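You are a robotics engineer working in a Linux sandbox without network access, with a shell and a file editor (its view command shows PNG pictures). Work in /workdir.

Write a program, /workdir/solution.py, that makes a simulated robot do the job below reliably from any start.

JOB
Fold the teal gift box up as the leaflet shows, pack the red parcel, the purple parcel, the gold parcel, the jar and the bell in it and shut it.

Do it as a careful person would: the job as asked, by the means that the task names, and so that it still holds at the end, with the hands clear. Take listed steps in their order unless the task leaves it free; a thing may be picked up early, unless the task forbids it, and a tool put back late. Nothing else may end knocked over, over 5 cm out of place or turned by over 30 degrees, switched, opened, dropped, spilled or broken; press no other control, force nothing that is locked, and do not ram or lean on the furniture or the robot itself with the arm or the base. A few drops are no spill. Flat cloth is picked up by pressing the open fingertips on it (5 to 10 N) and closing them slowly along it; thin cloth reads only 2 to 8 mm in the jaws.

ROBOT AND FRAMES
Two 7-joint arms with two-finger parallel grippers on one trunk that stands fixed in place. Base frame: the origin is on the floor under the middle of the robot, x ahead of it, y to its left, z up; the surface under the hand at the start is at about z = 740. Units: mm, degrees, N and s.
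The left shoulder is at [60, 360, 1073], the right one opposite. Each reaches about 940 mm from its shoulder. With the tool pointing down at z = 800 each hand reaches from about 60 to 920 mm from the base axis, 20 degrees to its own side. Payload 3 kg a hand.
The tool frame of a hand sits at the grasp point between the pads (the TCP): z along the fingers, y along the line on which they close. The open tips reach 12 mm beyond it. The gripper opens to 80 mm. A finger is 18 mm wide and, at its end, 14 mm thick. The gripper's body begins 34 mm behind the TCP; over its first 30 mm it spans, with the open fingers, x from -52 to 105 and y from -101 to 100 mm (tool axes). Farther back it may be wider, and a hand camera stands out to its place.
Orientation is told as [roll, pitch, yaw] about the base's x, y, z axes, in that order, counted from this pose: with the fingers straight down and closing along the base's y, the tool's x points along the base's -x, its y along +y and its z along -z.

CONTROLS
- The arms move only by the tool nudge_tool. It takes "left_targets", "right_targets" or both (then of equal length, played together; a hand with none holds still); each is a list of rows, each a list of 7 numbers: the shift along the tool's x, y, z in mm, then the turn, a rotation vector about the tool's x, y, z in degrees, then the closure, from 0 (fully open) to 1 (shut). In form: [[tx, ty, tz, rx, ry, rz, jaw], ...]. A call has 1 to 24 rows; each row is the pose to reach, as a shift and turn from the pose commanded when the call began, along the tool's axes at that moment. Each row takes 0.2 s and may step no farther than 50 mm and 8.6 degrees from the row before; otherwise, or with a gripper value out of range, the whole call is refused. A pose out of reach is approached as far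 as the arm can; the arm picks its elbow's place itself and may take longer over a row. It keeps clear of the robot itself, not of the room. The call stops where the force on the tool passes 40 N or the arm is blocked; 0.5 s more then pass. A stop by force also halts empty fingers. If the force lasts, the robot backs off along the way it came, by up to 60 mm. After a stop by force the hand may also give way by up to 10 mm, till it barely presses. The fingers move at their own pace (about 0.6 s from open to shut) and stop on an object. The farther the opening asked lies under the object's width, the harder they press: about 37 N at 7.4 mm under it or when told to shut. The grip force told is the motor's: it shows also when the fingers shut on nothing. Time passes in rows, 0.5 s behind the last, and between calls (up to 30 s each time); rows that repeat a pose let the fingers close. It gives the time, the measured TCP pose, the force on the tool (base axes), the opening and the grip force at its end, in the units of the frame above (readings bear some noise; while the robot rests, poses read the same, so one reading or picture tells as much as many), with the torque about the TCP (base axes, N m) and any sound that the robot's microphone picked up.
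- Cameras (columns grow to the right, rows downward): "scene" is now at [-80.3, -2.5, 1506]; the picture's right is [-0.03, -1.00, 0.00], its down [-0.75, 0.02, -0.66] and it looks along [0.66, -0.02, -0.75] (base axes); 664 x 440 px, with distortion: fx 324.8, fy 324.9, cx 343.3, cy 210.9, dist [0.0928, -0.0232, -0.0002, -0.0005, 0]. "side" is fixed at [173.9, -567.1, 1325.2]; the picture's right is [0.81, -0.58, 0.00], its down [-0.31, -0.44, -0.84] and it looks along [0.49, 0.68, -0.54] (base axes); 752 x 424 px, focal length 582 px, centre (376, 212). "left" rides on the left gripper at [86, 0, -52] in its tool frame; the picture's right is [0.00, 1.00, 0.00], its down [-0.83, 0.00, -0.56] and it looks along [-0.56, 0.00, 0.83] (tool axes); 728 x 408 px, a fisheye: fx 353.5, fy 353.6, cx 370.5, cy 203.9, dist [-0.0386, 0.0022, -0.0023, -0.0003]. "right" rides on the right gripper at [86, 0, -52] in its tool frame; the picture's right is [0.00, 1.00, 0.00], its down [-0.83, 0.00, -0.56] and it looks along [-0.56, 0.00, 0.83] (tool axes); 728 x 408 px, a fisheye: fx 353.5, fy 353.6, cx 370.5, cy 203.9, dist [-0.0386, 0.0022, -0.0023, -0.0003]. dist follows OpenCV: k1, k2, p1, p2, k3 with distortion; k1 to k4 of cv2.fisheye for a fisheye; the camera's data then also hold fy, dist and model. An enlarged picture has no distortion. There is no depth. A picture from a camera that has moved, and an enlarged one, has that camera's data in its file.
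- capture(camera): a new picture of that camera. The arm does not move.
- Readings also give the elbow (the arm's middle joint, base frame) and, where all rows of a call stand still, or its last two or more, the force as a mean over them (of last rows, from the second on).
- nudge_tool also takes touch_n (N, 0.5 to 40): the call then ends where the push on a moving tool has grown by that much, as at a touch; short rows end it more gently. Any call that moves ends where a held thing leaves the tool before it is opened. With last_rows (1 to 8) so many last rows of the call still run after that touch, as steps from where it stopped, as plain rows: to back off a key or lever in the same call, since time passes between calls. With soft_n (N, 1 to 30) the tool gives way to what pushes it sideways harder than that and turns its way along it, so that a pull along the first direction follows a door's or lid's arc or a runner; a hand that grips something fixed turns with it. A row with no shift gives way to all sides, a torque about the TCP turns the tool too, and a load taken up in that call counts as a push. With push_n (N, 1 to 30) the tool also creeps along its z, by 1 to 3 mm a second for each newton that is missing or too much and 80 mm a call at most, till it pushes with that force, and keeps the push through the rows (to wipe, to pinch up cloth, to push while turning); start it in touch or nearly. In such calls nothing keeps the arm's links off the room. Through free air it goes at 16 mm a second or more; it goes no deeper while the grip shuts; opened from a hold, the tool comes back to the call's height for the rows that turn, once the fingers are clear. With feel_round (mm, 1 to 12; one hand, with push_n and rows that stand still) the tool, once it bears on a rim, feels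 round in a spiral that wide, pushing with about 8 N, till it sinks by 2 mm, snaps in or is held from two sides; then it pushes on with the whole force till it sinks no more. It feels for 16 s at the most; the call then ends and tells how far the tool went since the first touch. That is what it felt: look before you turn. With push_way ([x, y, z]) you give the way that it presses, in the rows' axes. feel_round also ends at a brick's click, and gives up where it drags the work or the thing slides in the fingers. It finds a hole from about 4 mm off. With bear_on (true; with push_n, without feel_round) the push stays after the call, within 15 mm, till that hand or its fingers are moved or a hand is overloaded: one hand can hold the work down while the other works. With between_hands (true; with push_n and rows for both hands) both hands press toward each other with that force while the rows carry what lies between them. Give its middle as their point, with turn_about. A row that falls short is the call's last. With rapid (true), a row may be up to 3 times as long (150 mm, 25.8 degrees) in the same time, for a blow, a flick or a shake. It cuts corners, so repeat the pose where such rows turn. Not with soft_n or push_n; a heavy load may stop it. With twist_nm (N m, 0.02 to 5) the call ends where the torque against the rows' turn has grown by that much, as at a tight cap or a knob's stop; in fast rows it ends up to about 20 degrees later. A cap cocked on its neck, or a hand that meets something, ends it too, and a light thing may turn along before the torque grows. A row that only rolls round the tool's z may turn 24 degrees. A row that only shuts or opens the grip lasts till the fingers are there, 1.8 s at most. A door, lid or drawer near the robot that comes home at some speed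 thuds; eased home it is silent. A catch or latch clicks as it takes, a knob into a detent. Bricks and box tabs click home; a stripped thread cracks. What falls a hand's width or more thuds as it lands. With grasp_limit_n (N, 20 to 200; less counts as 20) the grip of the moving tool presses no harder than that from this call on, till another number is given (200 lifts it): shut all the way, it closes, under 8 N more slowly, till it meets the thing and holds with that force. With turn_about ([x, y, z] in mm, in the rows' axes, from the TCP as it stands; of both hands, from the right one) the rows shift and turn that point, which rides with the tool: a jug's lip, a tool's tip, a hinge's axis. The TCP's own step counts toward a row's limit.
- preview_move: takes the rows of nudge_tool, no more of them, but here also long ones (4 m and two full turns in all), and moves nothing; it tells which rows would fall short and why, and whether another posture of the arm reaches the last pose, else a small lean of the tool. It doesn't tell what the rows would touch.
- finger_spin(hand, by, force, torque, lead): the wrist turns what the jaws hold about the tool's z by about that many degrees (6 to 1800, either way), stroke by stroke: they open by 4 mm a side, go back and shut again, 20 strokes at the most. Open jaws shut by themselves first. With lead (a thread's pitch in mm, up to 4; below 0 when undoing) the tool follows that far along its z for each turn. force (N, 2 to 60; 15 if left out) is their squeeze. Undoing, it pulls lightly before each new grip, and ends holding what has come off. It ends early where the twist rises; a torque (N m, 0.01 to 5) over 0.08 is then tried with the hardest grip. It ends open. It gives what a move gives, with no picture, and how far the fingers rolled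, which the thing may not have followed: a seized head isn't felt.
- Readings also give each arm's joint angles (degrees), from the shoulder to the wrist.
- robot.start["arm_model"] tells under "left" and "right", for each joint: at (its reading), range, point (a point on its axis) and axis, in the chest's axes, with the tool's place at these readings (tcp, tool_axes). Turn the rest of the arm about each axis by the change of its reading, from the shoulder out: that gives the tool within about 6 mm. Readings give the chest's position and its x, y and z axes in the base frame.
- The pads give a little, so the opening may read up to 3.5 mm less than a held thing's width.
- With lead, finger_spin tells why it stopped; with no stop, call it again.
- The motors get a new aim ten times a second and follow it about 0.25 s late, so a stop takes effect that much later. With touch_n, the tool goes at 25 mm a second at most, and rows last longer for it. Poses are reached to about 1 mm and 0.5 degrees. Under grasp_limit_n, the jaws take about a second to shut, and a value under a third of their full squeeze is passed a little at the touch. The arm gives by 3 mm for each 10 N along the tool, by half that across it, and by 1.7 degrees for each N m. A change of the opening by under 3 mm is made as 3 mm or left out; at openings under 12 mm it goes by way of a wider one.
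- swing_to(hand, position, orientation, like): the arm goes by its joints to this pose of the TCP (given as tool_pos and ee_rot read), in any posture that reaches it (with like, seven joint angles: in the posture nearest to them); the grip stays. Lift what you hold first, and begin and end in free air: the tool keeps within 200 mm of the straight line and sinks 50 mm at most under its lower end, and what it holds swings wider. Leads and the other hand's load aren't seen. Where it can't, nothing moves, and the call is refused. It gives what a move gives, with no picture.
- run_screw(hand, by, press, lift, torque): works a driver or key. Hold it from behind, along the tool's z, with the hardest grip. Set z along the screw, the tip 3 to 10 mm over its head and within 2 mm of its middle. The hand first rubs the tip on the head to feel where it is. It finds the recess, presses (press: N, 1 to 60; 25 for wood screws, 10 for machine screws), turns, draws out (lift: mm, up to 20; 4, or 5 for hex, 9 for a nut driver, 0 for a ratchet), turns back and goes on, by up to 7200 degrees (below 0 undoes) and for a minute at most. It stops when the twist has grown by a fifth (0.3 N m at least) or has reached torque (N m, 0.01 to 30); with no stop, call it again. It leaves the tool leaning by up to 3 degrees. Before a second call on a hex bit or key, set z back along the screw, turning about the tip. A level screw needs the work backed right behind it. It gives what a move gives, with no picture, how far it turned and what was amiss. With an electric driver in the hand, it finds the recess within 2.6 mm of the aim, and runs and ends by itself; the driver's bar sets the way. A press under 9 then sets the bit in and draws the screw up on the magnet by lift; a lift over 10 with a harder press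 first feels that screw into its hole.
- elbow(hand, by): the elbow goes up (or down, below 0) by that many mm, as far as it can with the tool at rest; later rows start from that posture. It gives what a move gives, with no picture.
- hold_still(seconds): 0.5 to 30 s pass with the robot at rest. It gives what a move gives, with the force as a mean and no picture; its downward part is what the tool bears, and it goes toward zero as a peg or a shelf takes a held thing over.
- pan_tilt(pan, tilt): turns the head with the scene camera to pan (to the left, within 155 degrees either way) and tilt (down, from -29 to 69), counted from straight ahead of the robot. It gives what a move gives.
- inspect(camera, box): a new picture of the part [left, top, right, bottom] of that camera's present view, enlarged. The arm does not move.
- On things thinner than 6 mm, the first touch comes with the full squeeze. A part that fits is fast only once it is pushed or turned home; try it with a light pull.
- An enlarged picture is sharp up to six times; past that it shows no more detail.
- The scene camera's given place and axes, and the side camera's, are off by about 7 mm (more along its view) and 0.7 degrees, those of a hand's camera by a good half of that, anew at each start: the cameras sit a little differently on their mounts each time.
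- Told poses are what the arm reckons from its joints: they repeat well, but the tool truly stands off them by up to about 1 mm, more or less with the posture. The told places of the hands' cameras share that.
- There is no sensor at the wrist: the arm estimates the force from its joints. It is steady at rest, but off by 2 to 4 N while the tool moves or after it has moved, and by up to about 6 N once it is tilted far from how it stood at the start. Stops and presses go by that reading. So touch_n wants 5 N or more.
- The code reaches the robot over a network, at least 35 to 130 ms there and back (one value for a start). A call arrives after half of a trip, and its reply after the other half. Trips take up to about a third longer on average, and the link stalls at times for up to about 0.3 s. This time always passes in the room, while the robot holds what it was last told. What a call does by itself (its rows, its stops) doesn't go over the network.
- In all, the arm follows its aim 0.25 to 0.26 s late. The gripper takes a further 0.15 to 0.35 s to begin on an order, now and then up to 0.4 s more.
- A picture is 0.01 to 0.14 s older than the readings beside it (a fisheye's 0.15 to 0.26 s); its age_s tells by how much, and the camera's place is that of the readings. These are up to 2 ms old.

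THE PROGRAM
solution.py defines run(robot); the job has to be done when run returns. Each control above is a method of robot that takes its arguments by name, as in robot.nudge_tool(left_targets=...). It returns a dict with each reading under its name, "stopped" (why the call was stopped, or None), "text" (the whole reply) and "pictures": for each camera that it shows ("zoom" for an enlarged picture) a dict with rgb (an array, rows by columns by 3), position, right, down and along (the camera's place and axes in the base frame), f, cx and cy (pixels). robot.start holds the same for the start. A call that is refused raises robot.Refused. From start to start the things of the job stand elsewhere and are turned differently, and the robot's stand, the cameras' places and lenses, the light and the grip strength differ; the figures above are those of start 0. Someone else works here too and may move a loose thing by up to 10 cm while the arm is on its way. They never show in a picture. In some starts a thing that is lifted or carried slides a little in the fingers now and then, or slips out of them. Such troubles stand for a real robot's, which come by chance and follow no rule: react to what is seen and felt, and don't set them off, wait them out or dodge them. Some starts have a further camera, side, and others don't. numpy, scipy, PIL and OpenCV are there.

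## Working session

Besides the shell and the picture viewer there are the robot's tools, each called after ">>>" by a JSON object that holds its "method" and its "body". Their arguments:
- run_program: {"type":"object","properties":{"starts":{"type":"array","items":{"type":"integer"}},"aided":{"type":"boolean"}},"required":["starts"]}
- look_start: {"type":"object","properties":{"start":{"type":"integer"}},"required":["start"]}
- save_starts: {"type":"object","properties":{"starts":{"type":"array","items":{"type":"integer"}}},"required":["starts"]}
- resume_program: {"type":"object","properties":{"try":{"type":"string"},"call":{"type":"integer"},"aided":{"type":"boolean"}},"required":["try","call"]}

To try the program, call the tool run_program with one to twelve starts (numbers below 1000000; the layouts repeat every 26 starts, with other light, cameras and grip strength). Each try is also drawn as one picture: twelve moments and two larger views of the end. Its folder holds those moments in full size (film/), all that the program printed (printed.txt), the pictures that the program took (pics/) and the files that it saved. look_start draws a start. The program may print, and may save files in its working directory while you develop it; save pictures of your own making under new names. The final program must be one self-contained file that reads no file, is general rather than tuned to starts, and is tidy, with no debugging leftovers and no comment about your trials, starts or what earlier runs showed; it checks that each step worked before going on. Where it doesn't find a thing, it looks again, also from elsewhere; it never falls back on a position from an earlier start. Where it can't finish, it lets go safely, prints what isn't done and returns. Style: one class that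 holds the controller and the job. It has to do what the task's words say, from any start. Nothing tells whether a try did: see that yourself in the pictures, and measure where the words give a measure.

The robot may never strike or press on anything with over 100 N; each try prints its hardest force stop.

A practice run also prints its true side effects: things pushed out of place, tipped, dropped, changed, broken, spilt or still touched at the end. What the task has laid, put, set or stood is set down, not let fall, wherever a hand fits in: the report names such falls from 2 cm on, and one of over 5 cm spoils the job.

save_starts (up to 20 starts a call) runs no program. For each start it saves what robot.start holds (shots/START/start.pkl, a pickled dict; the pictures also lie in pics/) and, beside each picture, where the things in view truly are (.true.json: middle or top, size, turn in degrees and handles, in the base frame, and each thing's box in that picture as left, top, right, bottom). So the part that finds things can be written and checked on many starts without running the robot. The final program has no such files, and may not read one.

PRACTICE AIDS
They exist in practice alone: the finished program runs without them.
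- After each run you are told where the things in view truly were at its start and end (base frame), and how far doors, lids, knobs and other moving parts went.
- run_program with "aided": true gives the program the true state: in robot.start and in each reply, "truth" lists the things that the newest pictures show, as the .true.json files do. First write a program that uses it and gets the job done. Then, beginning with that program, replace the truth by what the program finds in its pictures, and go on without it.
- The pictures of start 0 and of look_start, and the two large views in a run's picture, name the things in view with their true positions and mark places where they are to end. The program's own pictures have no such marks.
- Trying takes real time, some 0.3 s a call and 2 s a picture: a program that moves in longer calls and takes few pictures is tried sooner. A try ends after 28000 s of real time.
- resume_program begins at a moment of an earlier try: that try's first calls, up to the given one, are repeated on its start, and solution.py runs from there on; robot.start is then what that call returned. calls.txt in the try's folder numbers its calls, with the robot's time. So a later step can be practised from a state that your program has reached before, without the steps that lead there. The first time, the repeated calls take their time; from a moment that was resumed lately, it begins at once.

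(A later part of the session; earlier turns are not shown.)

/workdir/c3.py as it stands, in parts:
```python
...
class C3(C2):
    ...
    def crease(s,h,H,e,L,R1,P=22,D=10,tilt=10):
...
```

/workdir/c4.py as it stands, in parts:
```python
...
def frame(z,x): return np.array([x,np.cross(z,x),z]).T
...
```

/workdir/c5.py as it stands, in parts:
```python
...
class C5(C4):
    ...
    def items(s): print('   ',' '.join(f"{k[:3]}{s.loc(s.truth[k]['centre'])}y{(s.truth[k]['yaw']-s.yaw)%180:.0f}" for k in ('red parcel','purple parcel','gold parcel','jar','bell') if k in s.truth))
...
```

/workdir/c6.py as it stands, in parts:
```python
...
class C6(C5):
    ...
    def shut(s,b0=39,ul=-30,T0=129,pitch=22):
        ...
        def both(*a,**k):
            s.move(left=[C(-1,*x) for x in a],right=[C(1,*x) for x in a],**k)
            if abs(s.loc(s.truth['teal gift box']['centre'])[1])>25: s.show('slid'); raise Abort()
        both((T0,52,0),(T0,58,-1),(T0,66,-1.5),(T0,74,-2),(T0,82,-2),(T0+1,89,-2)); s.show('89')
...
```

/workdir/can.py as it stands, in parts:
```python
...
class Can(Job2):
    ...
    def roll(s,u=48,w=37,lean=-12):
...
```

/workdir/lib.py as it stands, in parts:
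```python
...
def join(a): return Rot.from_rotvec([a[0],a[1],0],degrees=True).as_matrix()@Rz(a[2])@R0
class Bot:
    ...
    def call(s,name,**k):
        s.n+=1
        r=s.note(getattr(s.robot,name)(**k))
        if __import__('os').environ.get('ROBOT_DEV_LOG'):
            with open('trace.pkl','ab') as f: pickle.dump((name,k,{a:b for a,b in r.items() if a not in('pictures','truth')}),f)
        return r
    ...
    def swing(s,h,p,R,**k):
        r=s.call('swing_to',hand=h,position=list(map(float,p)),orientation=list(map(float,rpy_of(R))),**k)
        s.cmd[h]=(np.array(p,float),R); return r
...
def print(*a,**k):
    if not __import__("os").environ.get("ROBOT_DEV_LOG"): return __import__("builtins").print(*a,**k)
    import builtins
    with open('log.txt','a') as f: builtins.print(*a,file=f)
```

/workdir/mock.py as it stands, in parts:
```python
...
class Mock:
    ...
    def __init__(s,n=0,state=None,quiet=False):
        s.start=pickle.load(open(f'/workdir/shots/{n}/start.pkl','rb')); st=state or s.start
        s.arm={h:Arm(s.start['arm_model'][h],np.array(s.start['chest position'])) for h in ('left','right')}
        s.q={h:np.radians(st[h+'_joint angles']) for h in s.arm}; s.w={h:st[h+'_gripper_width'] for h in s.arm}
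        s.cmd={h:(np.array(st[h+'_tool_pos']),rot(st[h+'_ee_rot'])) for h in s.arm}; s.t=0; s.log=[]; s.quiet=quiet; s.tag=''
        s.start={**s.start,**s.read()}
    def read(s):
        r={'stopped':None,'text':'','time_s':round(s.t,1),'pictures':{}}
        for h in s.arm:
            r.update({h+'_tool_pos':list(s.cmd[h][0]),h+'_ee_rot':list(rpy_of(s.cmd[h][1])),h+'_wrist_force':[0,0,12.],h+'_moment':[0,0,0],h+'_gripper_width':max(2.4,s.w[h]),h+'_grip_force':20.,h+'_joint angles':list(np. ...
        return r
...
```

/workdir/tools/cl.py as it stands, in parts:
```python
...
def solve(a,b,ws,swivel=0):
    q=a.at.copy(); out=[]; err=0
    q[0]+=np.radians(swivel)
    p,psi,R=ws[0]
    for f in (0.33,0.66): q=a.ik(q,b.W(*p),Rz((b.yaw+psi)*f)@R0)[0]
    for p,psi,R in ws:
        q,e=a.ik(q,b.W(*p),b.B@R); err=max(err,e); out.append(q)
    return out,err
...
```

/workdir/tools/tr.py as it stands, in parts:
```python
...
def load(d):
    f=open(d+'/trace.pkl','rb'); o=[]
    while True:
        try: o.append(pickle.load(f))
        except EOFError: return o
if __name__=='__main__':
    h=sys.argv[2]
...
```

View /workdir/view/m.png

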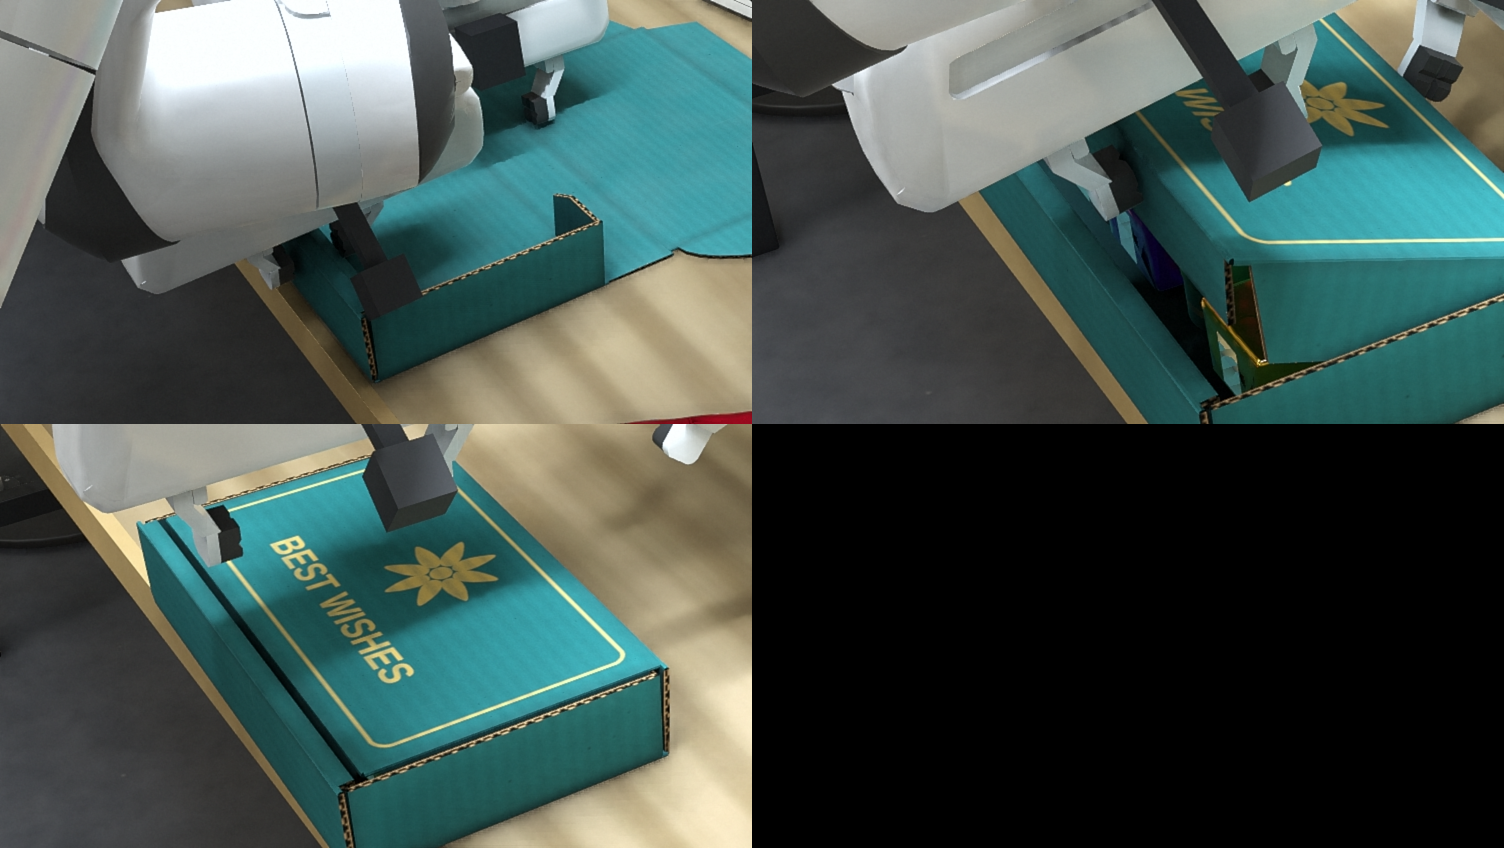

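```bash
cd /workdir && python - <<'E'
import cv2,numpy as np
ims=[cv2.imread(f'shots/{n}/pics/000_right.png') for n in (0,5,6,12,16,22)]
cv2.imwrite('view/m.png',np.vstack([np.hstack(ims[i:i+2]) for i in (0,2,4)]))
import json
T={t['name']:t for t in json.load(open('shots/0/pics/000_scene.true.json'))['things']}
for k,t in T.items():
    if 'gift' not in k: print(k,t.get('centre'),t.get('size'),t.get('yaw'))
E
```

```text
red parcel [501.0, -100.0, 757.0] [101.0, 50.0, 34.0] 152.0
purple parcel [614.0, -102.0, 757.0] [101.0, 50.0, 34.0] -93.0
gold parcel [708.0, -207.0, 757.0] [101.0, 50.0, 34.0] -125.0
jar [551.0, -200.0, 756.0] [41.0, 41.0, 33.0] 7.0
bell [725.0, -69.0, 757.0] [40.0, 40.0, 34.0] 180.0
red saddle [598.0, -345.0, 760.0] [54.0, 39.0, 40.0] -5.0
wooden elephant [714.0, -452.0, 791.0] [147.0, 28.0, 102.0] -86.0
red wheel with axle [598.0, -470.0, 768.0] [47.0, 47.0, 89.0] -69.0
yellow seat [503.0, -345.0, 751.0] [70.0, 34.0, 22.0] 3.0
```

View /workdir/view/m.png

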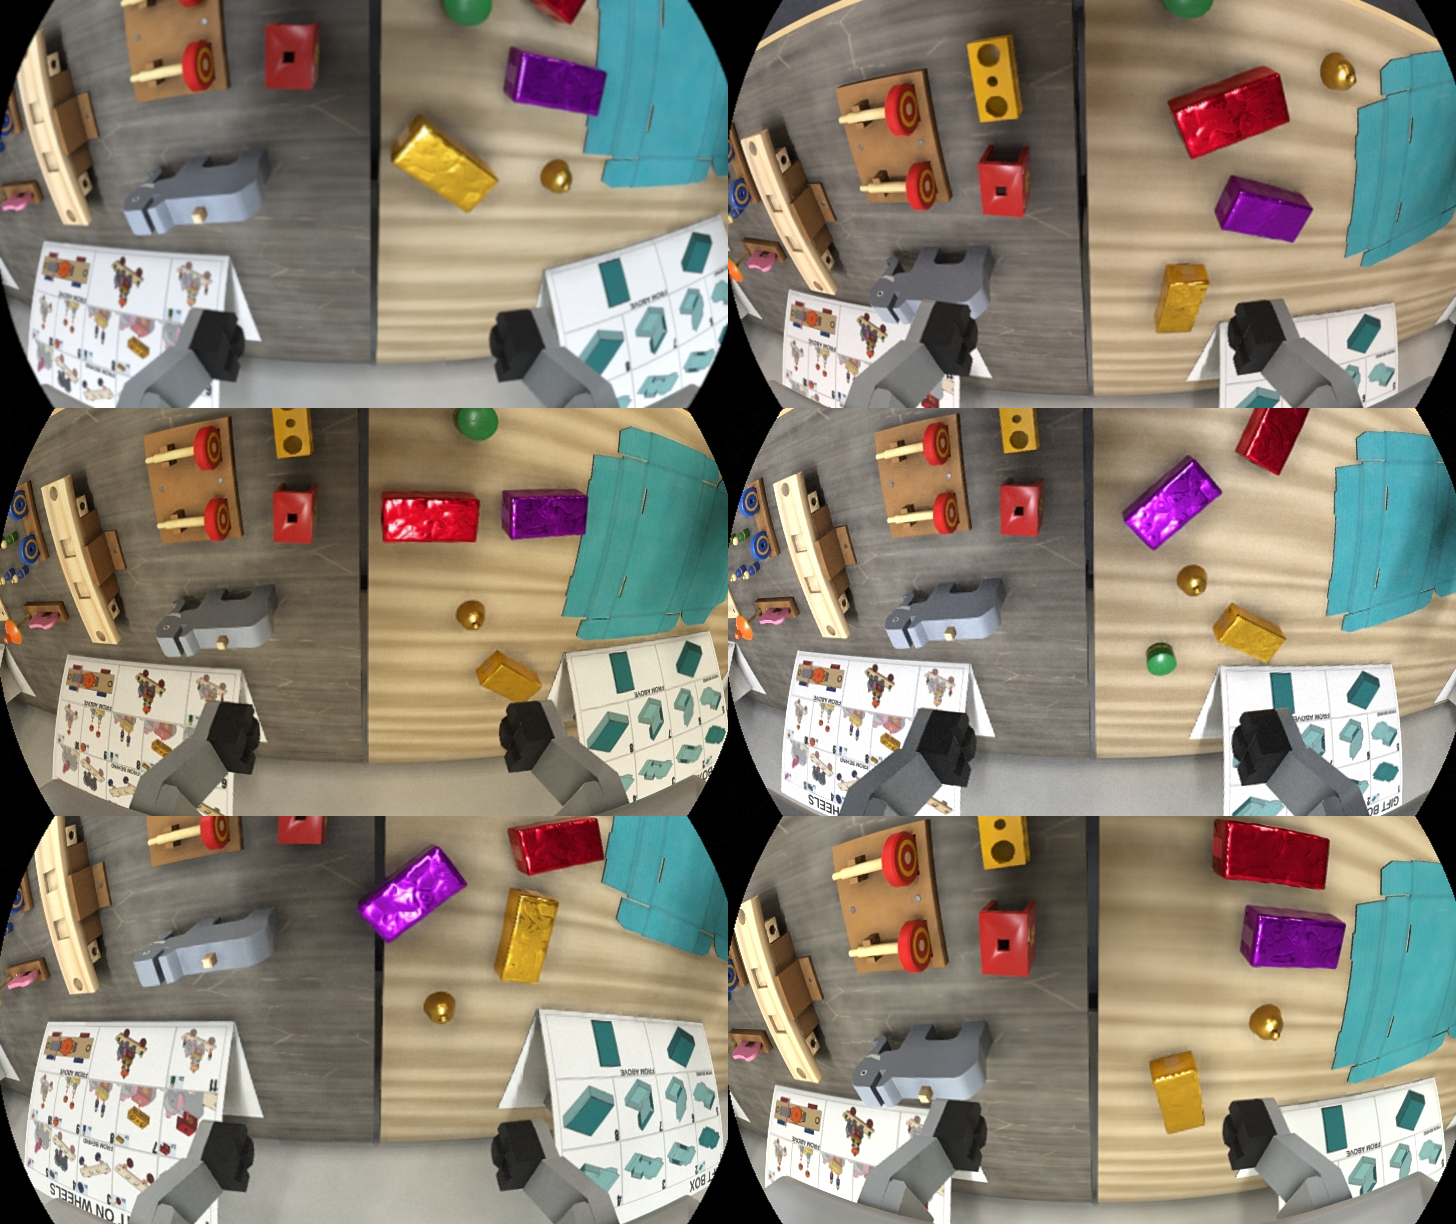

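```bash
mkdir -p /workdir/src && cd /workdir && cat > src/a_head.py <<'E'
"""Fold the teal gift box, pack five presents into it and shut it.

Lengths are in mm and angles in degrees. The box frame has its origin on the table under the
middle of the box's base, u along the front wall, v toward the lid and z up. For the work the
blank is turned so that the lid points away from the robot; u then points to the robot's right.
A waypoint is (TCP position, tool axes, jaw opening) in the base frame.
"""
import cv2
import numpy as np
from scipy.optimize import minimize
from scipy.spatial.transform import Rotation

TABLE = 740.0
U, V, Z = np.eye(3)
DOWN = np.diag([-1.0, 1.0, -1.0])
HAND = {-1: 'left', 1: 'right'}
SHOULDER = {-1: np.array([60.0, 360.0]), 1: np.array([60.0, -360.0])}

SIDE_U, SIDE_HEIGHT, EAR_V = 121.5, 44.5, 71.0
FRONT_V, BACK_V, LID_V, FLAP_V = -74.0, 74.2, 119.3, 257.5
WING_U, WING_WIDTH = 116.4, 34.5

# Each panel: its parent and its outline on the flat blank, anticlockwise, the crease first.
PANELS = {
    'base': (None, [(-121.5, -74), (121.5, -74), (121.5, 74.2), (-121.5, 74.2)]),
    'front wall': ('base', [(121.5, -74), (-121.5, -74), (-121.5, -119), (121.5, -119)]),
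    'wall top': ('front wall', [(118, -119), (-118, -119), (-118, -126), (118, -126)]),
    'inner wall': ('wall top', [(117.5, -126), (-117.5, -126), (-116, -168.5), (116, -168.5)]),
    'back wall': ('base', [(-121, 74.2), (121, 74.2), (121, 119.3), (-121, 119.3)]),
    'lid': ('back wall', [(-116.4, 119.3), (116.4, 119.3), (116.4, 257.5), (-116.4, 257.5)]),
    'flap': ('lid', [(-110.5, 257.5), (110.5, 257.5), (99.5, 294), (-99.5, 294)]),
    'right side': ('base', [(121.5, 71), (121.5, -71), (165.7, -71), (165.7, 71)]),
    'right front ear': ('right side', [(164.5, -71), (124, -71), (124, -128.5), (154, -128.5),
                                       (164.5, -108)]),
    'right back ear': ('right side', [(124, 71), (164.5, 71), (164.5, 105), (154, 124.5),
                                      (124, 124.5)]),
    'right wing': ('lid', [(116.4, 250.5), (116.4, 126), (126, 130.5), (136, 141), (145, 153),
                           (152.5, 167), (152.5, 236)]),
}
PANELS.update({name.replace('right', 'left'): (parent.replace('right', 'left'),
                                               [(-u, v) for u, v in ring[1::-1] + ring[:1:-1]])
               for name, (parent, ring) in PANELS.items() if 'right' in name})


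def vec(*parts):
    return np.array(parts, float)


def sin(angle):
    return np.sin(np.radians(angle))


def cos(angle):
    return np.cos(np.radians(angle))


def unit(vectors):
    return vectors / np.linalg.norm(vectors, axis=-1, keepdims=True)


def turn(axis, angle):
    return Rotation.from_rotvec(np.radians(angle) * np.asarray(axis, float)).as_matrix()


def tool(yaw, lean=0):
    """Tool axes: fingers down, leant about the jaws' line (below 0: camera down), then yawed."""
    return turn(Z, yaw) @ turn(V, lean) @ DOWN


def solid(*rings):
    """Points round a body of revolution, from (radius, height) pairs."""
    return np.array([(r * cos(a), r * sin(a), z) for r, z in rings for a in range(0, 360, 20)])


def raised(waypoint, by):
    return (waypoint[0] + by * Z, *waypoint[1:])


PARCEL = np.array([(x, y, z) for x in (-50.5, 50.5) for y in (-25, 25) for z in (0, 34)], float)
# Each present: shape, hue, width at the grip, fingertip height, opening asked, place in the box.
PRESENTS = {
    'red parcel': (PARCEL, 356, 50, 19, 46, (-72, 6)),
    'purple parcel': (PARCEL, 284, 50, 19, 46, (-6, 6)),
    'gold parcel': (PARCEL, 42, 50, 19, 46, (73, 6)),
    'jar': (solid((19.5, 0), (20.5, 30), (19, 33)), 138, 41, 17, 37, (22, -19)),
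    'bell': (solid((20, 0), (18.5, 9), (14, 19), (5, 33)), 40, 12, 26, 3, (22, 30)),
}


E
cat > src/b_init.py <<'E'
class GiftBoxJob:
    """Sees the box and the presents, moves the two arms and does the job."""

    def __init__(self, robot):
        self.robot = robot
        self.state = robot.start
        self.aim = {hand: self.measured(hand) for hand in HAND}
        self.place = vec(0, 0, 0)
        self.angle = dict.fromkeys(PANELS, 0.0)
        self.support = {}
        self.mount = {camera: np.zeros(6) for camera in ('scene', 'left', 'right')}
        self.outline = {name: np.array([(u, v, 0) for u, v in ring], float)
                        for name, (_, ring) in PANELS.items()}
        self.rim = self.sample_rim()

E
cat > src/c_see.py <<'E'
    # ------------------------------------------------------------------ cameras

    def camera(self, view):
        """A view's place and axes (as rows), corrected for how the camera sits on its mount."""
        axes = np.array([view['right'], view['down'], view['along']], float)
        error = self.mount[view['camera']]
        return view['position'] + error[:3] @ axes, turn(error[3:], -1) @ axes

    def project(self, view, points):
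        origin, axes = self.camera(view)
        x, y, z = np.moveaxis((points - origin) @ axes.T, -1, 0)
        k = view.get('dist')
        if view.get('model') == 'fisheye':
            radius = np.hypot(x, y) + 1e-9
            off = np.minimum(np.arctan2(radius, z), 1.5)
            gain = off * np.polyval([*k[::-1], 1], off * off) / radius
            x, y = x * gain, y * gain
        else:
            x, y = np.clip(np.array([x, y]) / np.maximum(z, 1), -1.4, 1.4)
            if k is not None:
                r2 = x * x + y * y
                gain = 1 + r2 * (k[0] + r2 * (k[1] + r2 * k[4]))
                x, y = (x * gain + 2 * k[2] * x * y + k[3] * (r2 + 2 * x * x),
                        y * gain + 2 * k[3] * x * y + k[2] * (r2 + 2 * y * y))
        return np.stack([view['f'] * x + view['cx'],
                         view.get('fy', view['f']) * y + view['cy']], -1)

    def sample(self, view, image, points):
        """The image's values at a two-dimensional array of points in the room."""
        pixels = self.project(view, points).astype(np.float32)
        return cv2.remap(image, pixels, None, cv2.INTER_LINEAR)

    @staticmethod
    def as_view(camera, picture):
        """A picture with its camera's name and two measures of teal: a contrast and a share."""
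        red, green, blue = np.moveaxis(
            cv2.GaussianBlur(picture['rgb'].astype(np.float32), (0, 0), 0.6), -1, 0)
        contrast = np.minimum(green, blue) - red
        return dict(picture, camera=camera, teal=np.dstack([contrast, contrast / (green + 25)]))

    def take(self, camera, points=None):
        """A new view; with points, enlarged to show just these."""
        if points is None:
            return self.as_view(camera, self.robot.capture(camera=camera)['pictures'][camera])
        pixels = self.project(self.overview, points)
        size = vec(*self.overview['rgb'].shape[1::-1])
        low, high = np.maximum(pixels.min(0) - 12, 0), np.minimum(pixels.max(0) + 12, size)
        reply = self.robot.inspect(camera=camera, box=[int(c) for c in (*low, *high)])
        return self.as_view(camera, reply['pictures']['zoom'])

    def cover(self, view, gain, bodies):
        """The sum of a gain image over the picture of some convex bodies."""
        hulls = [cv2.convexHull(np.int32(self.project(view, body) * 16)) for body in bodies]
        corners = np.vstack(hulls)[:, 0] // 16
        low = np.maximum(corners.min(0) - 2, 0)
        part = gain[low[1]:max(corners[:, 1].max() + 3, 0), low[0]:max(corners[:, 0].max() + 3, 0)]
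        if not part.size:
            return 0.0
        mask = np.zeros(part.shape, np.uint8)
        for hull in hulls:
            cv2.fillConvexPoly(mask, np.int32(hull - 16 * low), 1, shift=4)
        return float((part * mask).sum())

    @staticmethod
    def climb(score, guess, steps):
        """The best (x, y, yaw) near a guess, and its score."""
        simplex = guess + np.vstack([np.zeros(3), np.diag(steps)])
        best = minimize(lambda place: -score(place), guess, method='Nelder-Mead', options=dict(
            initial_simplex=simplex, xatol=0.2, fatol=np.inf, maxfev=150))
        return best.x, -best.fun

    # ------------------------------------------------------------------ seeing the box

    def frames(self, place, angle):
        """For each panel, the turn and shift that take it from the flat blank into the room."""
        frames = {None: (turn(Z, place[2]), vec(place[0], place[1], TABLE + 1.5))}
        for name, (parent, _) in PANELS.items():
            axes, shift = frames[parent]
            start, end = self.outline[name][:2]
            fold = turn(unit(end - start), angle[name])
            frames[name] = axes @ fold, shift + axes @ (start - fold @ start)
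        return frames

    def panels(self, place):
        frames = self.frames(place, self.angle)
        return [ring @ frames[name][0].T + frames[name][1] for name, ring in self.outline.items()]

    def within(self, name, points):
        ring = self.outline[name]
        inward = np.cross(Z, np.roll(ring, -1, 0) - ring)
        return (points @ inward.T >= (ring * inward).sum(1)).all(-1)

    def sample_rim(self):
        """Points along the panels' edges: panel, place, outward way, and whether it is a cut."""
        rim = []
        for index, (name, ring) in enumerate(self.outline.items()):
            for start, end in zip(ring, np.roll(ring, -1, 0)):
                count = int(np.linalg.norm(end - start) / 6)
                outward = unit(np.cross(end - start, Z))
                for point in np.linspace(start, end, count + 1, endpoint=False)[1:]:
                    cut = not any(self.within(other, point + outward) for other in PANELS)
                    rim.append((index, point, outward, cut))
        return [np.array(column) for column in zip(*rim)]

    def edges(self, view, frames):
        """Where a view should show teal ending: panel, point and the way out of the teal."""
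        index, flat, outward, cut = self.rim
        origin = self.camera(view)[0]
        axes, shifts = (np.array([frames[name][i] for name in PANELS])[index] for i in (0, 1))
        points = np.einsum('nij,nj->ni', axes, flat) + shifts
        outward = np.einsum('nij,nj->ni', axes, outward)
        facing = (unit(origin - points) * axes[..., 2]).sum(1)
        points += 1.5 * np.sign(facing)[:, None] * axes[..., 2]
        back = unit(origin - points)
        across = unit(np.cross(np.cross(axes[..., 2], outward), back))
        across *= np.sign((across * outward).sum(1))[:, None]
        hidden, backed = np.zeros((2, len(points)), bool)
        for number, name in enumerate(PANELS):
            panel_axes, shift = frames[name]
            eye = (origin - shift) @ panel_axes
            for offset, flags in ((-2.0, hidden), (3.0, backed)):
                ray = (points + offset * across - origin) @ panel_axes
                reach = -eye[2] / np.where(ray[:, 2], ray[:, 2], 1e-9)
                hit = self.within(name, eye + reach[:, None] * ray) & (index != number)
                flags |= hit & (reach > 0) & ((reach < 1) | (flags is backed))
        lined = cut & ((outward * back).sum(1) > 0.4)
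        seen = ~hidden & (lined | ~backed) & (abs(facing) > 0.2)
        return index[seen], points[seen], across[seen]

    def offsets(self, view, points, across, radius):
        """How far out from each point the teal truly ends; nan where it doesn't nearby."""
        steps = np.arange(-radius - 2, radius + 2.1, 0.5)
        profile = self.sample(view, view['teal'], points[:, None] + steps[:, None] * across[:, None])
        contrast, share = np.moveaxis(profile, -1, 0)
        drop = contrast[:, 2:-6] + contrast[:, 3:-5] - contrast[:, 5:-3] - contrast[:, 6:-2]
        inner, outer = share[:, :-8], np.minimum(share[:, 7:-1], share[:, 8:])
        ends = (inner > 0.25) & (outer < np.minimum(inner - 0.2, 0.3)) & (outer != 0)
        ends[:, 1:-1] &= (drop[:, 1:-1] >= drop[:, :-2]) & (drop[:, 1:-1] > drop[:, 2:])
        ends[:, [0, -1]] = False
        best = np.where(ends, abs(steps[4:-4]), np.inf).argmin(1).clip(1, drop.shape[1] - 2)
        rows = np.arange(len(points))
        before, peak, after = (drop[rows, best + i] for i in (-1, 0, 1))
        fine = 0.25 * (after - before) / np.maximum(2 * peak - before - after, 1e-3)
        return np.where(ends[rows, best], steps[4:-4][best] + fine, np.nan)

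    def moves_with(self, name):
        """For each panel, whether it turns with this panel's crease."""
        moving = {None: False}
        for other, (parent, _) in PANELS.items():
            moving[other] = other == name or moving[parent]
        return np.array([moving[other] for other in PANELS])

    def fit(self, views, free, radii, mounts=False):
        """Fit the box's place, the free creases and, if asked, the cameras' mounts to the edges."""
        cameras = list(self.mount) if mounts else []
        spread = vec(50, 50, 20, *[12] * len(free), *[5, 5, 5, 0.5, 0.5, 0.5] * len(cameras))
        moved = np.r_[np.zeros(3 + len(free)), *(self.mount[camera] for camera in cameras)]
        for radius in radii:
            frames = self.frames(self.place, self.angle)
            normal, pull = np.diag(spread ** -2), -moved * spread ** -2
            found, expected = np.zeros((2, len(PANELS)))
            for view in views:
                index, points, across = self.edges(view, frames)
                gap = self.offsets(view, points, across, radius)
                np.add.at(found, index, abs(gap) < 1.5)
                np.add.at(expected, index, 1)

                def swing(pivot):
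                    return np.radians(np.cross(points - pivot, across))

                slopes = [across[:, :2], swing(frames[None][1])[:, 2]]
                for name in free:
                    axes, shift = frames[name]
                    start, end = self.outline[name][:2] @ axes.T + shift
                    slopes.append(swing(start) @ unit(end - start) * self.moves_with(name)[index])
                origin, axes = self.camera(view)
                slopes += [-np.c_[across @ axes.T, swing(origin) @ axes.T] * (view['camera'] == c)
                           for c in cameras]
                slopes = np.column_stack(slopes)
                weight = np.nan_to_num(0.3 / (1 + (3 * gap / radius) ** 2) ** 2)
                normal += slopes.T * weight @ slopes
                pull += slopes.T * weight @ np.nan_to_num(gap)
            step = np.linalg.solve(normal, pull)
            moved += step
            self.place = self.place + step[:3]
            for name, change in zip(free, step[3:]):
                self.angle[name] += change
            for camera, change in zip(cameras, step[3 + len(free):].reshape(-1, 6)):
                self.mount[camera] += change
        self.support = dict(zip(PANELS, found))
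        return found.sum(), expected.sum()

    def search_box(self, view, guesses):
        """Move the box's place to where its shape covers the most teal."""
        gain = np.clip((view['teal'][..., 1] - 0.22) * 8, -0.6, 1)

        def score(place):
            return self.cover(view, gain, self.panels(place))

        self.place = self.climb(score, max(guesses, key=score), (15, 15, 5))[0]

E
cat > tools/build.py <<'E'
import glob
open('/workdir/final.py','w').write(''.join(open(f).read() for f in sorted(glob.glob('/workdir/src/*.py'))))
E
cat > /tmp/v1.py <<'E'
import sys; sys.path.insert(0,'/workdir')
from final import *
import pickle,json,time,glob
np.set_printoptions(precision=1,suppress=True,linewidth=200)
GiftBoxJob.measured=lambda s,h:None
class R: pass
def draw(j,view):
    im=view['rgb'][:,:,::-1].copy(); idx,P,ac=j.edges(view,j.frames(j.place,j.angle)); g=j.offsets(view,P,ac,3)
    for p,e in zip(j.project(view,P),g): cv2.circle(im,tuple(int(x) for x in p),1,(0,0,255) if np.isnan(e) else (0,255,0) if abs(e)<1 else (0,255,255),-1)
    return im
if __name__=='__main__':
  for n in range(0,26,2):
    r=R(); r.start=pickle.load(open(f'/workdir/shots/{n}/start.pkl','rb')); j=GiftBoxJob(r)
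    T={t['name']:t for f in glob.glob(f'/workdir/shots/{n}/pics/*.true.json') for t in json.load(open(f))['things']}; b=T['teal gift box']
    vs=[j.as_view(c,r.start['pictures'][c]) for c in ('scene','left','right')]
    t=time.time(); tr=vec(*b['centre'][:2],b['yaw'])
    j.search_box(vs[0],[tr+(20,-20,8)]); c=j.place-tr; t1=time.time()
    f=j.fit(vs,[],[24,18,12,8,6,4,3,3],True)
    print(n,'coarse',c,'fine',j.place-tr,f,*j.mount.values(),f'{t1-t:.2f} {time.time()-t1:.2f}')
    if n==0: cv2.imwrite('/workdir/view/m.png',np.vstack([cv2.resize(draw(j,v),(1092,612)) for v in vs[:2]]))
E
python tools/build.py && python /tmp/v1.py
```

```text
0 coarse [ 2.  -4.3  0.3] fine [ 1.  -1.6  0.2] (np.float64(323.0), np.float64(828.0)) [-0.8 -0.7 -1.2  0.1 -0.1 -0. ] [-2.3  3.1 -1.4 -0.2 -0.2 -0.2] [ 1.5 -1.1 -1.   0.3  0.1 -0.1] 0.07 0.11
2 coarse [ 4.8 -3.2  0.9] fine [ 3.9 -3.5 -0.2] (np.float64(260.0), np.float64(838.0)) [ 0.5  2.  -4.4  0.1 -0.   0.5] [ 0.4  5.1 -4.7 -0.2 -0.3 -0.1] [ 0.2  0.4  4.5 -0.1  0.1 -0.3] 0.07 0.11
4 coarse [-0.5  4.   0.6] fine [-0.9 -3.1 -0.2] (np.float64(353.0), np.float64(848.0)) [ 4.4  0.  -4.6  0.1  0.3  0.4] [-2.2  1.   3.1  0.1 -0.2  0. ] [ 7.   1.  -1.3 -0.   0.5  0. ] 0.07 0.11
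6 coarse [-5.6 -2.8 -0.5] fine [ 0.1  0.1 -0.5] (np.float64(297.0), np.float64(845.0)) [-0.2 -0.6 -1.4  0.4 -0.   0.1] [ 1.1 -1.3  3.   0.  -0.2  0. ] [-1.3  1.5 -2.4 -0.1  0.2 -0.1] 0.08 0.11
8 coarse [-6.5  3.7  0.5] fine [-2.  -1.8  0.3] (np.float64(502.0), np.float64(843.0)) [ 3.4  0.1 -8.8  0.4  0.2 -0. ] [ 1.7  3.2  6.8  0.3 -0.3 -0.1] [ 2.   2.6 -4.7 -0.2  0.3  0. ] 0.08 0.11
10 coarse [1.9 4.9 0.4] fine [-0.3 -5.3  0.2] (np.float64(331.0), np.float64(844.0)) [ 0.8  0.3  3.  -0.   0.4 -0.2] [ 0.9  1.1  1.6 -0.2 -0.  -0.4] [-0.1 -1.8 -3.7  0.4 -0.1 -0. ] 0.07 0.11
12 coarse [-6.9 -2.8  0.3] fine [-5.6 -3.  -0.3] (np.float64(443.0), np.float64(846.0)) [-2.5 -0.7  4.4  0.1  0.1  0.1] [-2.2 -2.7 -1.  -0.1 -0.5 -0.6] [-0.8 -2.5  3.3  0.2 -0.2 -0.3] 0.07 0.11
14 coarse [ -9.4 -18.2  -0. ] fine [-4.9 -4.9 -0.3] (np.float64(428.0), np.float64(845.0)) [-6.7 -0.5  7.2  0.1 -0.5  0.1] [-1.7 -3.2 -2.8 -0.3 -0.4 -0.1] [-4.5 -0.8 -1.9 -0.   0.5 -0.1] 0.08 0.11
16 coarse [8.6 9.5 0.5] fine [1.4 0.3 0.4] (np.float64(342.0), np.float64(840.0)) [ 1.9 -1.3 -0.6 -0.4  0.3  0.1] [ 1.8 -0.6 -1.4  0.1 -0.3 -0. ] [ 0.2  1.9 -1.4 -0.2  0.2 -0. ] 0.06 0.11
18 coarse [-0.8  3.   0.2] fine [-0.6 -4.5 -0.9] (np.float64(551.0), np.float64(851.0)) [ 0.3 -2.9 -4.3 -0.1  0.5  0.1] [ 1.3  1.9 -1.1 -0.4 -0.4 -0.3] [-1.  -1.1  1.3  0.4  0.1 -0.4] 0.08 0.10
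20 coarse [ 1.9 12.6  0.7] fine [-5.  -0.1  0.2] (np.float64(489.0), np.float64(846.0)) [ 0.1  1.4  3.8 -0.2  0.5  0.3] [ 1.6 -0.2 -7.1  0.5  0.   0.2] [-1.4  2.9  0.1 -0.4  0.3 -0.3] 0.07 0.12
22 coarse [ 4.2 22.6  0.5] fine [-3.6  2.   0.4] (np.float64(431.0), np.float64(842.0)) [ 1.2  0.1  8.7 -0.3  0.8  0. ] [ 0.8 -5.3  0.7 -0.2 -0.1 -0.2] [ 0.9  1.7 -5.7  0.1  0.5 -0. ] 0.08 0.11
24 coarse [-10.   -2.5   0.1] fine [-3.  -3.8 -0. ] (np.float64(319.0), np.float64(836.0)) [ 1.5 -1.7 -0.9  0.4  0.1  0.1] [ 0.7 -2.2  5.3 -0.   0.  -0. ] [ 0.8 -3.2  1.2  0.1  0.1 -0.1] 0.08 0.12
```

View /workdir/view/m.png

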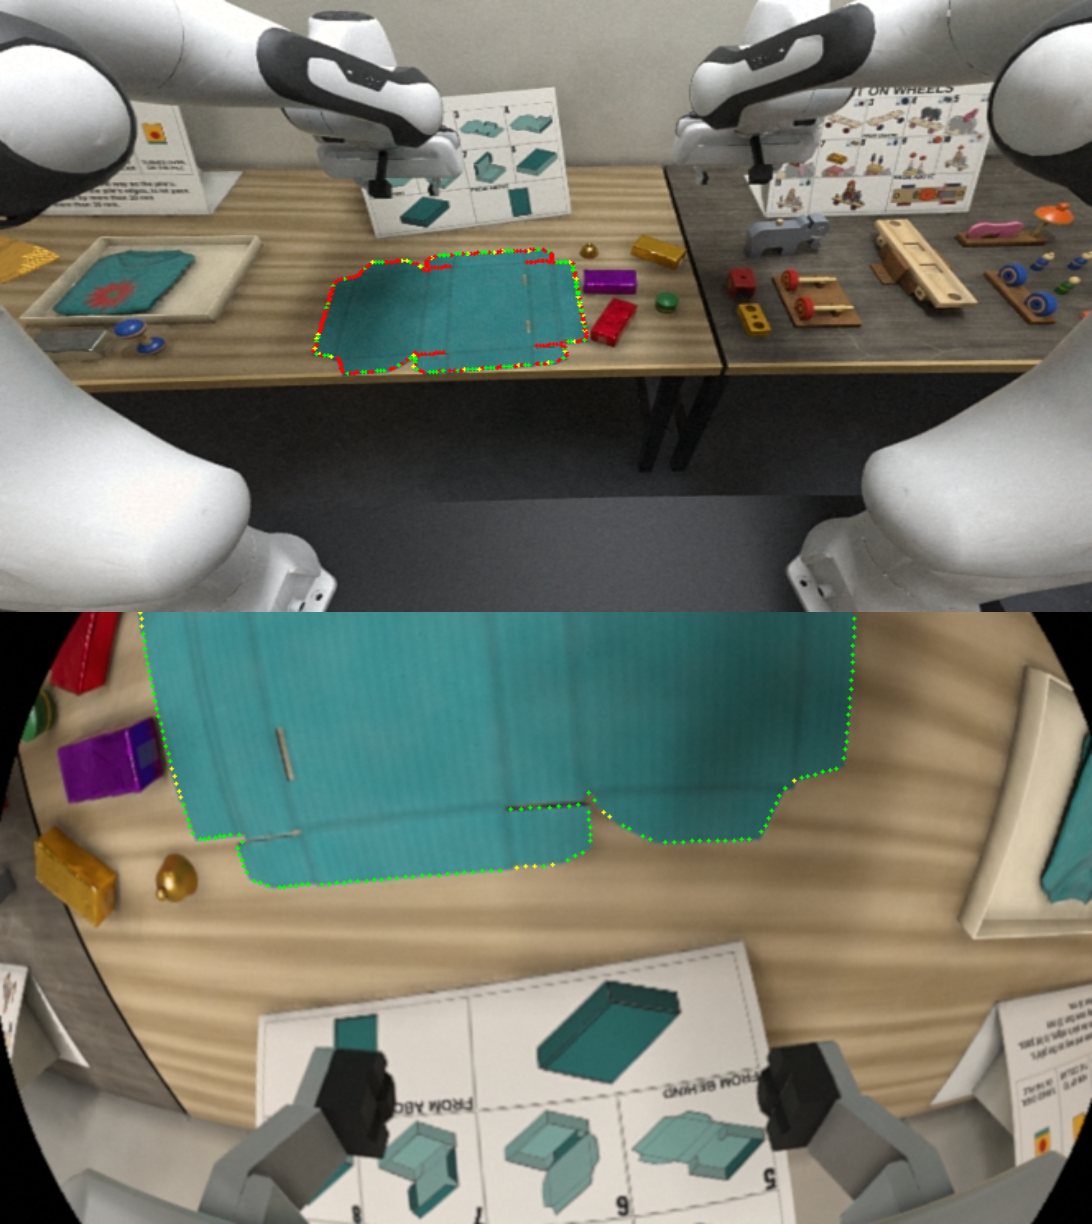

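```bash
cd /workdir && cat > src/d_table.py <<'E'
    # ------------------------------------------------------------------ seeing the table

    def map_table(self):
        """From the overview: the table's front edge, its free wood and the leaflet's foot."""
        plan = np.dstack([*GRID, np.full(GRID[0].shape, TABLE)])
        colour = cv2.GaussianBlur(self.sample(self.overview, self.overview['rgb'], plan), (3, 3), 0)
        tint = np.log((colour[..., :1] + 8.0) / (colour[..., 1:] + 8.0))
        blank = np.zeros(GRID[0].shape, np.uint8)
        for panel in self.panels(self.place):
            cv2.fillConvexPoly(blank, np.int32(self.cell(panel)[:, ::-1]), 1)
        blank = cv2.dilate(blank, np.ones((5, 5), np.uint8))
        round_it = cv2.dilate(blank, np.ones((21, 21), np.uint8)) > blank
        tint -= np.median(tint[round_it & (tint[..., 1] > 0.15)], 0)
        wood = (abs(tint[..., 0]) < 0.14) & (tint[..., 1] > -0.17) & (tint[..., 1] < 0.4)
        wood = cv2.morphologyEx(np.uint8(wood), cv2.MORPH_OPEN, np.ones((2, 2), np.uint8)) | blank
        labels = cv2.connectedComponents(wood, connectivity=4)[1]
        wood = labels == labels[tuple(self.cell(self.place))]
        near = abs(GRID[1][0] - self.place[1]) < 300
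        lower_rim = np.percentile(GRID[0][wood.argmax(0), 0][near], 60)
        eye = self.camera(self.overview)[0]
        self.edge = lower_rim + (lower_rim - eye[0]) * TABLE_THICKNESS / (eye[2] - TABLE)
        self.table_end = GRID[1][0][wood.sum(0) > 40].min()
        blocked = ~wood & (GRID[0] > self.edge + 8) & (GRID[1] > self.table_end + 20)
        self.room = cv2.distanceTransform(np.uint8(~blocked), cv2.DIST_L2, 5) * CELL
        paper = ~wood & (tint[..., 1] < -0.2) & (colour.min(-1) > np.median(colour[wood][:, 2]))
        paper &= (GRID[0] > self.edge + 250) & (GRID[1] > self.table_end)
        paper = cv2.morphologyEx(np.uint8(paper), cv2.MORPH_OPEN, np.ones((3, 3), np.uint8))
        labels = cv2.connectedComponents(paper)[1]
        leaflet = labels == np.bincount(labels[:, near][paper[:, near] > 0], minlength=1).argmax()
        front = vec(GRID[0][leaflet.argmax(0), 0], GRID[1][0]).T[leaflet.any(0)]
        self.foot = front[front[:, 0] < front[:, 0].min() + 90]
        self.dbg = colour, wood, leaflet

    @staticmethod
    def cell(points):
        index = (np.asarray(points)[..., :2] - (GRID[0][0, 0], GRID[1][0, 0])) / CELL
        return np.clip(index.round().astype(int), 0, np.array(GRID[0].shape) - 1)

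E
python - <<'E'
s=open('/workdir/src/a_head.py').read()
s=s.replace("TABLE = 740.0\n","TABLE, TABLE_THICKNESS = 740.0, 25.0\nCELL = 4\nGRID = np.mgrid[100:1200:CELL, -600:900:CELL].astype(float)\n")
open('/workdir/src/a_head.py','w').write(s)
E
cat > /tmp/v2.py <<'E'
from v1 import *
def load(n):
    r=R(); r.start=pickle.load(open(f'/workdir/shots/{n}/start.pkl','rb')); j=GiftBoxJob(r)
    T={t['name']:t for f in glob.glob(f'/workdir/shots/{n}/pics/*.true.json') for t in json.load(open(f))['things']}; b=T['teal gift box']
    vs=[j.as_view(c,r.start['pictures'][c]) for c in ('scene','left','right')]
    tr=vec(*b['centre'][:2],b['yaw']); j.search_box(vs[0],[tr]); j.fit(vs,[],[24,18,12,8,6,4,3,3],True); j.overview=vs[0]
    return j,T,vs,j.place-tr
if __name__=='__main__':
  ims=[]
  for n in range(26):
    j,T,vs,e=load(n); j.map_table(); c,w,l=j.dbg
    im=c[:,:,::-1].copy(); im[~w]=im[~w]//2+np.uint8([0,0,110]); im[l]=im[l]//2+np.uint8([120,0,0])
    for p in j.cell(j.foot): im[p[0],p[1]]=(0,255,0)
    im[j.cell([j.edge,0])[0]]=(0,255,255); im[:,j.cell([0,j.table_end])[1]]=(0,255,255)
    im=im[::-1,::-1].copy(); cv2.putText(im,str(n),(5,15),0,.5,(255,255,255),1); ims.append(im)
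    print(n,f'edge {j.edge:.0f} end {j.table_end} foot',j.foot[[0,len(j.foot)//2,-1]].ravel(),j.foot[:,0].min()-j.edge)
  ims+=[ims[0]*0]*4
  cv2.imwrite('/workdir/view/m.png',np.vstack([np.hstack(ims[i:i+5]) for i in range(0,30,5)]))
E
python tools/build.py && cd /tmp && python v2.py
```

```text
0 edge 395 end -280.0 foot [888. -32. 836. 188. 884. 408.] 404.9825118463409
1 edge 440 end -264.0 foot [948.  80. 920. 336. 972. 588.] 467.7126121363639
2 edge 346 end -336.0 foot [904. -80. 824. 144. 904. 368.] 470.47794007728635
3 edge 300 end -276.0 foot [796. -16. 784. 172. 868. 360.] 479.8052837917519
4 edge 391 end -284.0 foot [876. 124. 832. 352. 892. 580.] 413.1392927505385
5 edge 387 end -324.0 foot [936. -88. 868. 132. 944. 352.] 468.88449817512185
6 edge 395 end -324.0 foot [824.  40. 808. 176. 888. 312.] 405.15661396251363
7 edge 491 end -328.0 foot [980. -44. 936. 172. 984. 388.] 417.4509497748402
8 edge 445 end -328.0 foot [ 972. -184.  916.   36.  972.  256.] 455.44316329449657
9 edge 403 end -268.0 foot [920. -48. 852. 168. 904. 380.] 432.63314471519993
10 edge 391 end -340.0 foot [ 924. -240.  868.  -16.  932.  204.] 461.18112772780626
11 edge 444 end -276.0 foot [932.  -4. 892. 220. 972. 440.] 439.5875653221654
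12 edge 391 end -176.0 foot [888.  16. 860. 208. 900. 400.] 457.18182981529145
13 edge 202 end -280.0 foot [696. -76. 636. 148. 716. 376.] 426.4782472793031
14 edge 387 end -380.0 foot [880. -96. 848. 128. 916. 348.] 445.3787920857968
15 edge 445 end -328.0 foot [ 976. -324.  936.  172. 1008.  528.] 479.47904633148516
16 edge 345 end -224.0 foot [820. -16. 796. 204. 860. 420.] 438.5129016169731
17 edge 445 end -384.0 foot [ 936. -148.  916.   44.  936.  232.] 403.3532863927725
18 edge 444 end -328.0 foot [908. -84. 908. 140. 876. 364.] 391.5742319869022
19 edge 498 end -280.0 foot [ 980.  -16.  972.  208. 1052.  428.] 469.8614529532109
20 edge 535 end -328.0 foot [1096. -180. 1020.   44. 1084.  264.] 472.8602414302312
21 edge 440 end -272.0 foot [ 932. -168.  896.  104.  964.  372.] 435.81619309912264
22 edge 391 end -372.0 foot [868. -80. 836. 144. 920. 368.] 441.2336410947408
23 edge 395 end -328.0 foot [916. -24. 856. 128. 900. 276.] 445.0788764206386
24 edge 391 end -280.0 foot [ 872. -112.  828.  112.  900.  336.] 421.2239471625615
25 edge 346 end -228.0 foot [860. -36. 808. 168. 860. 396.] 430.35993017658495
```

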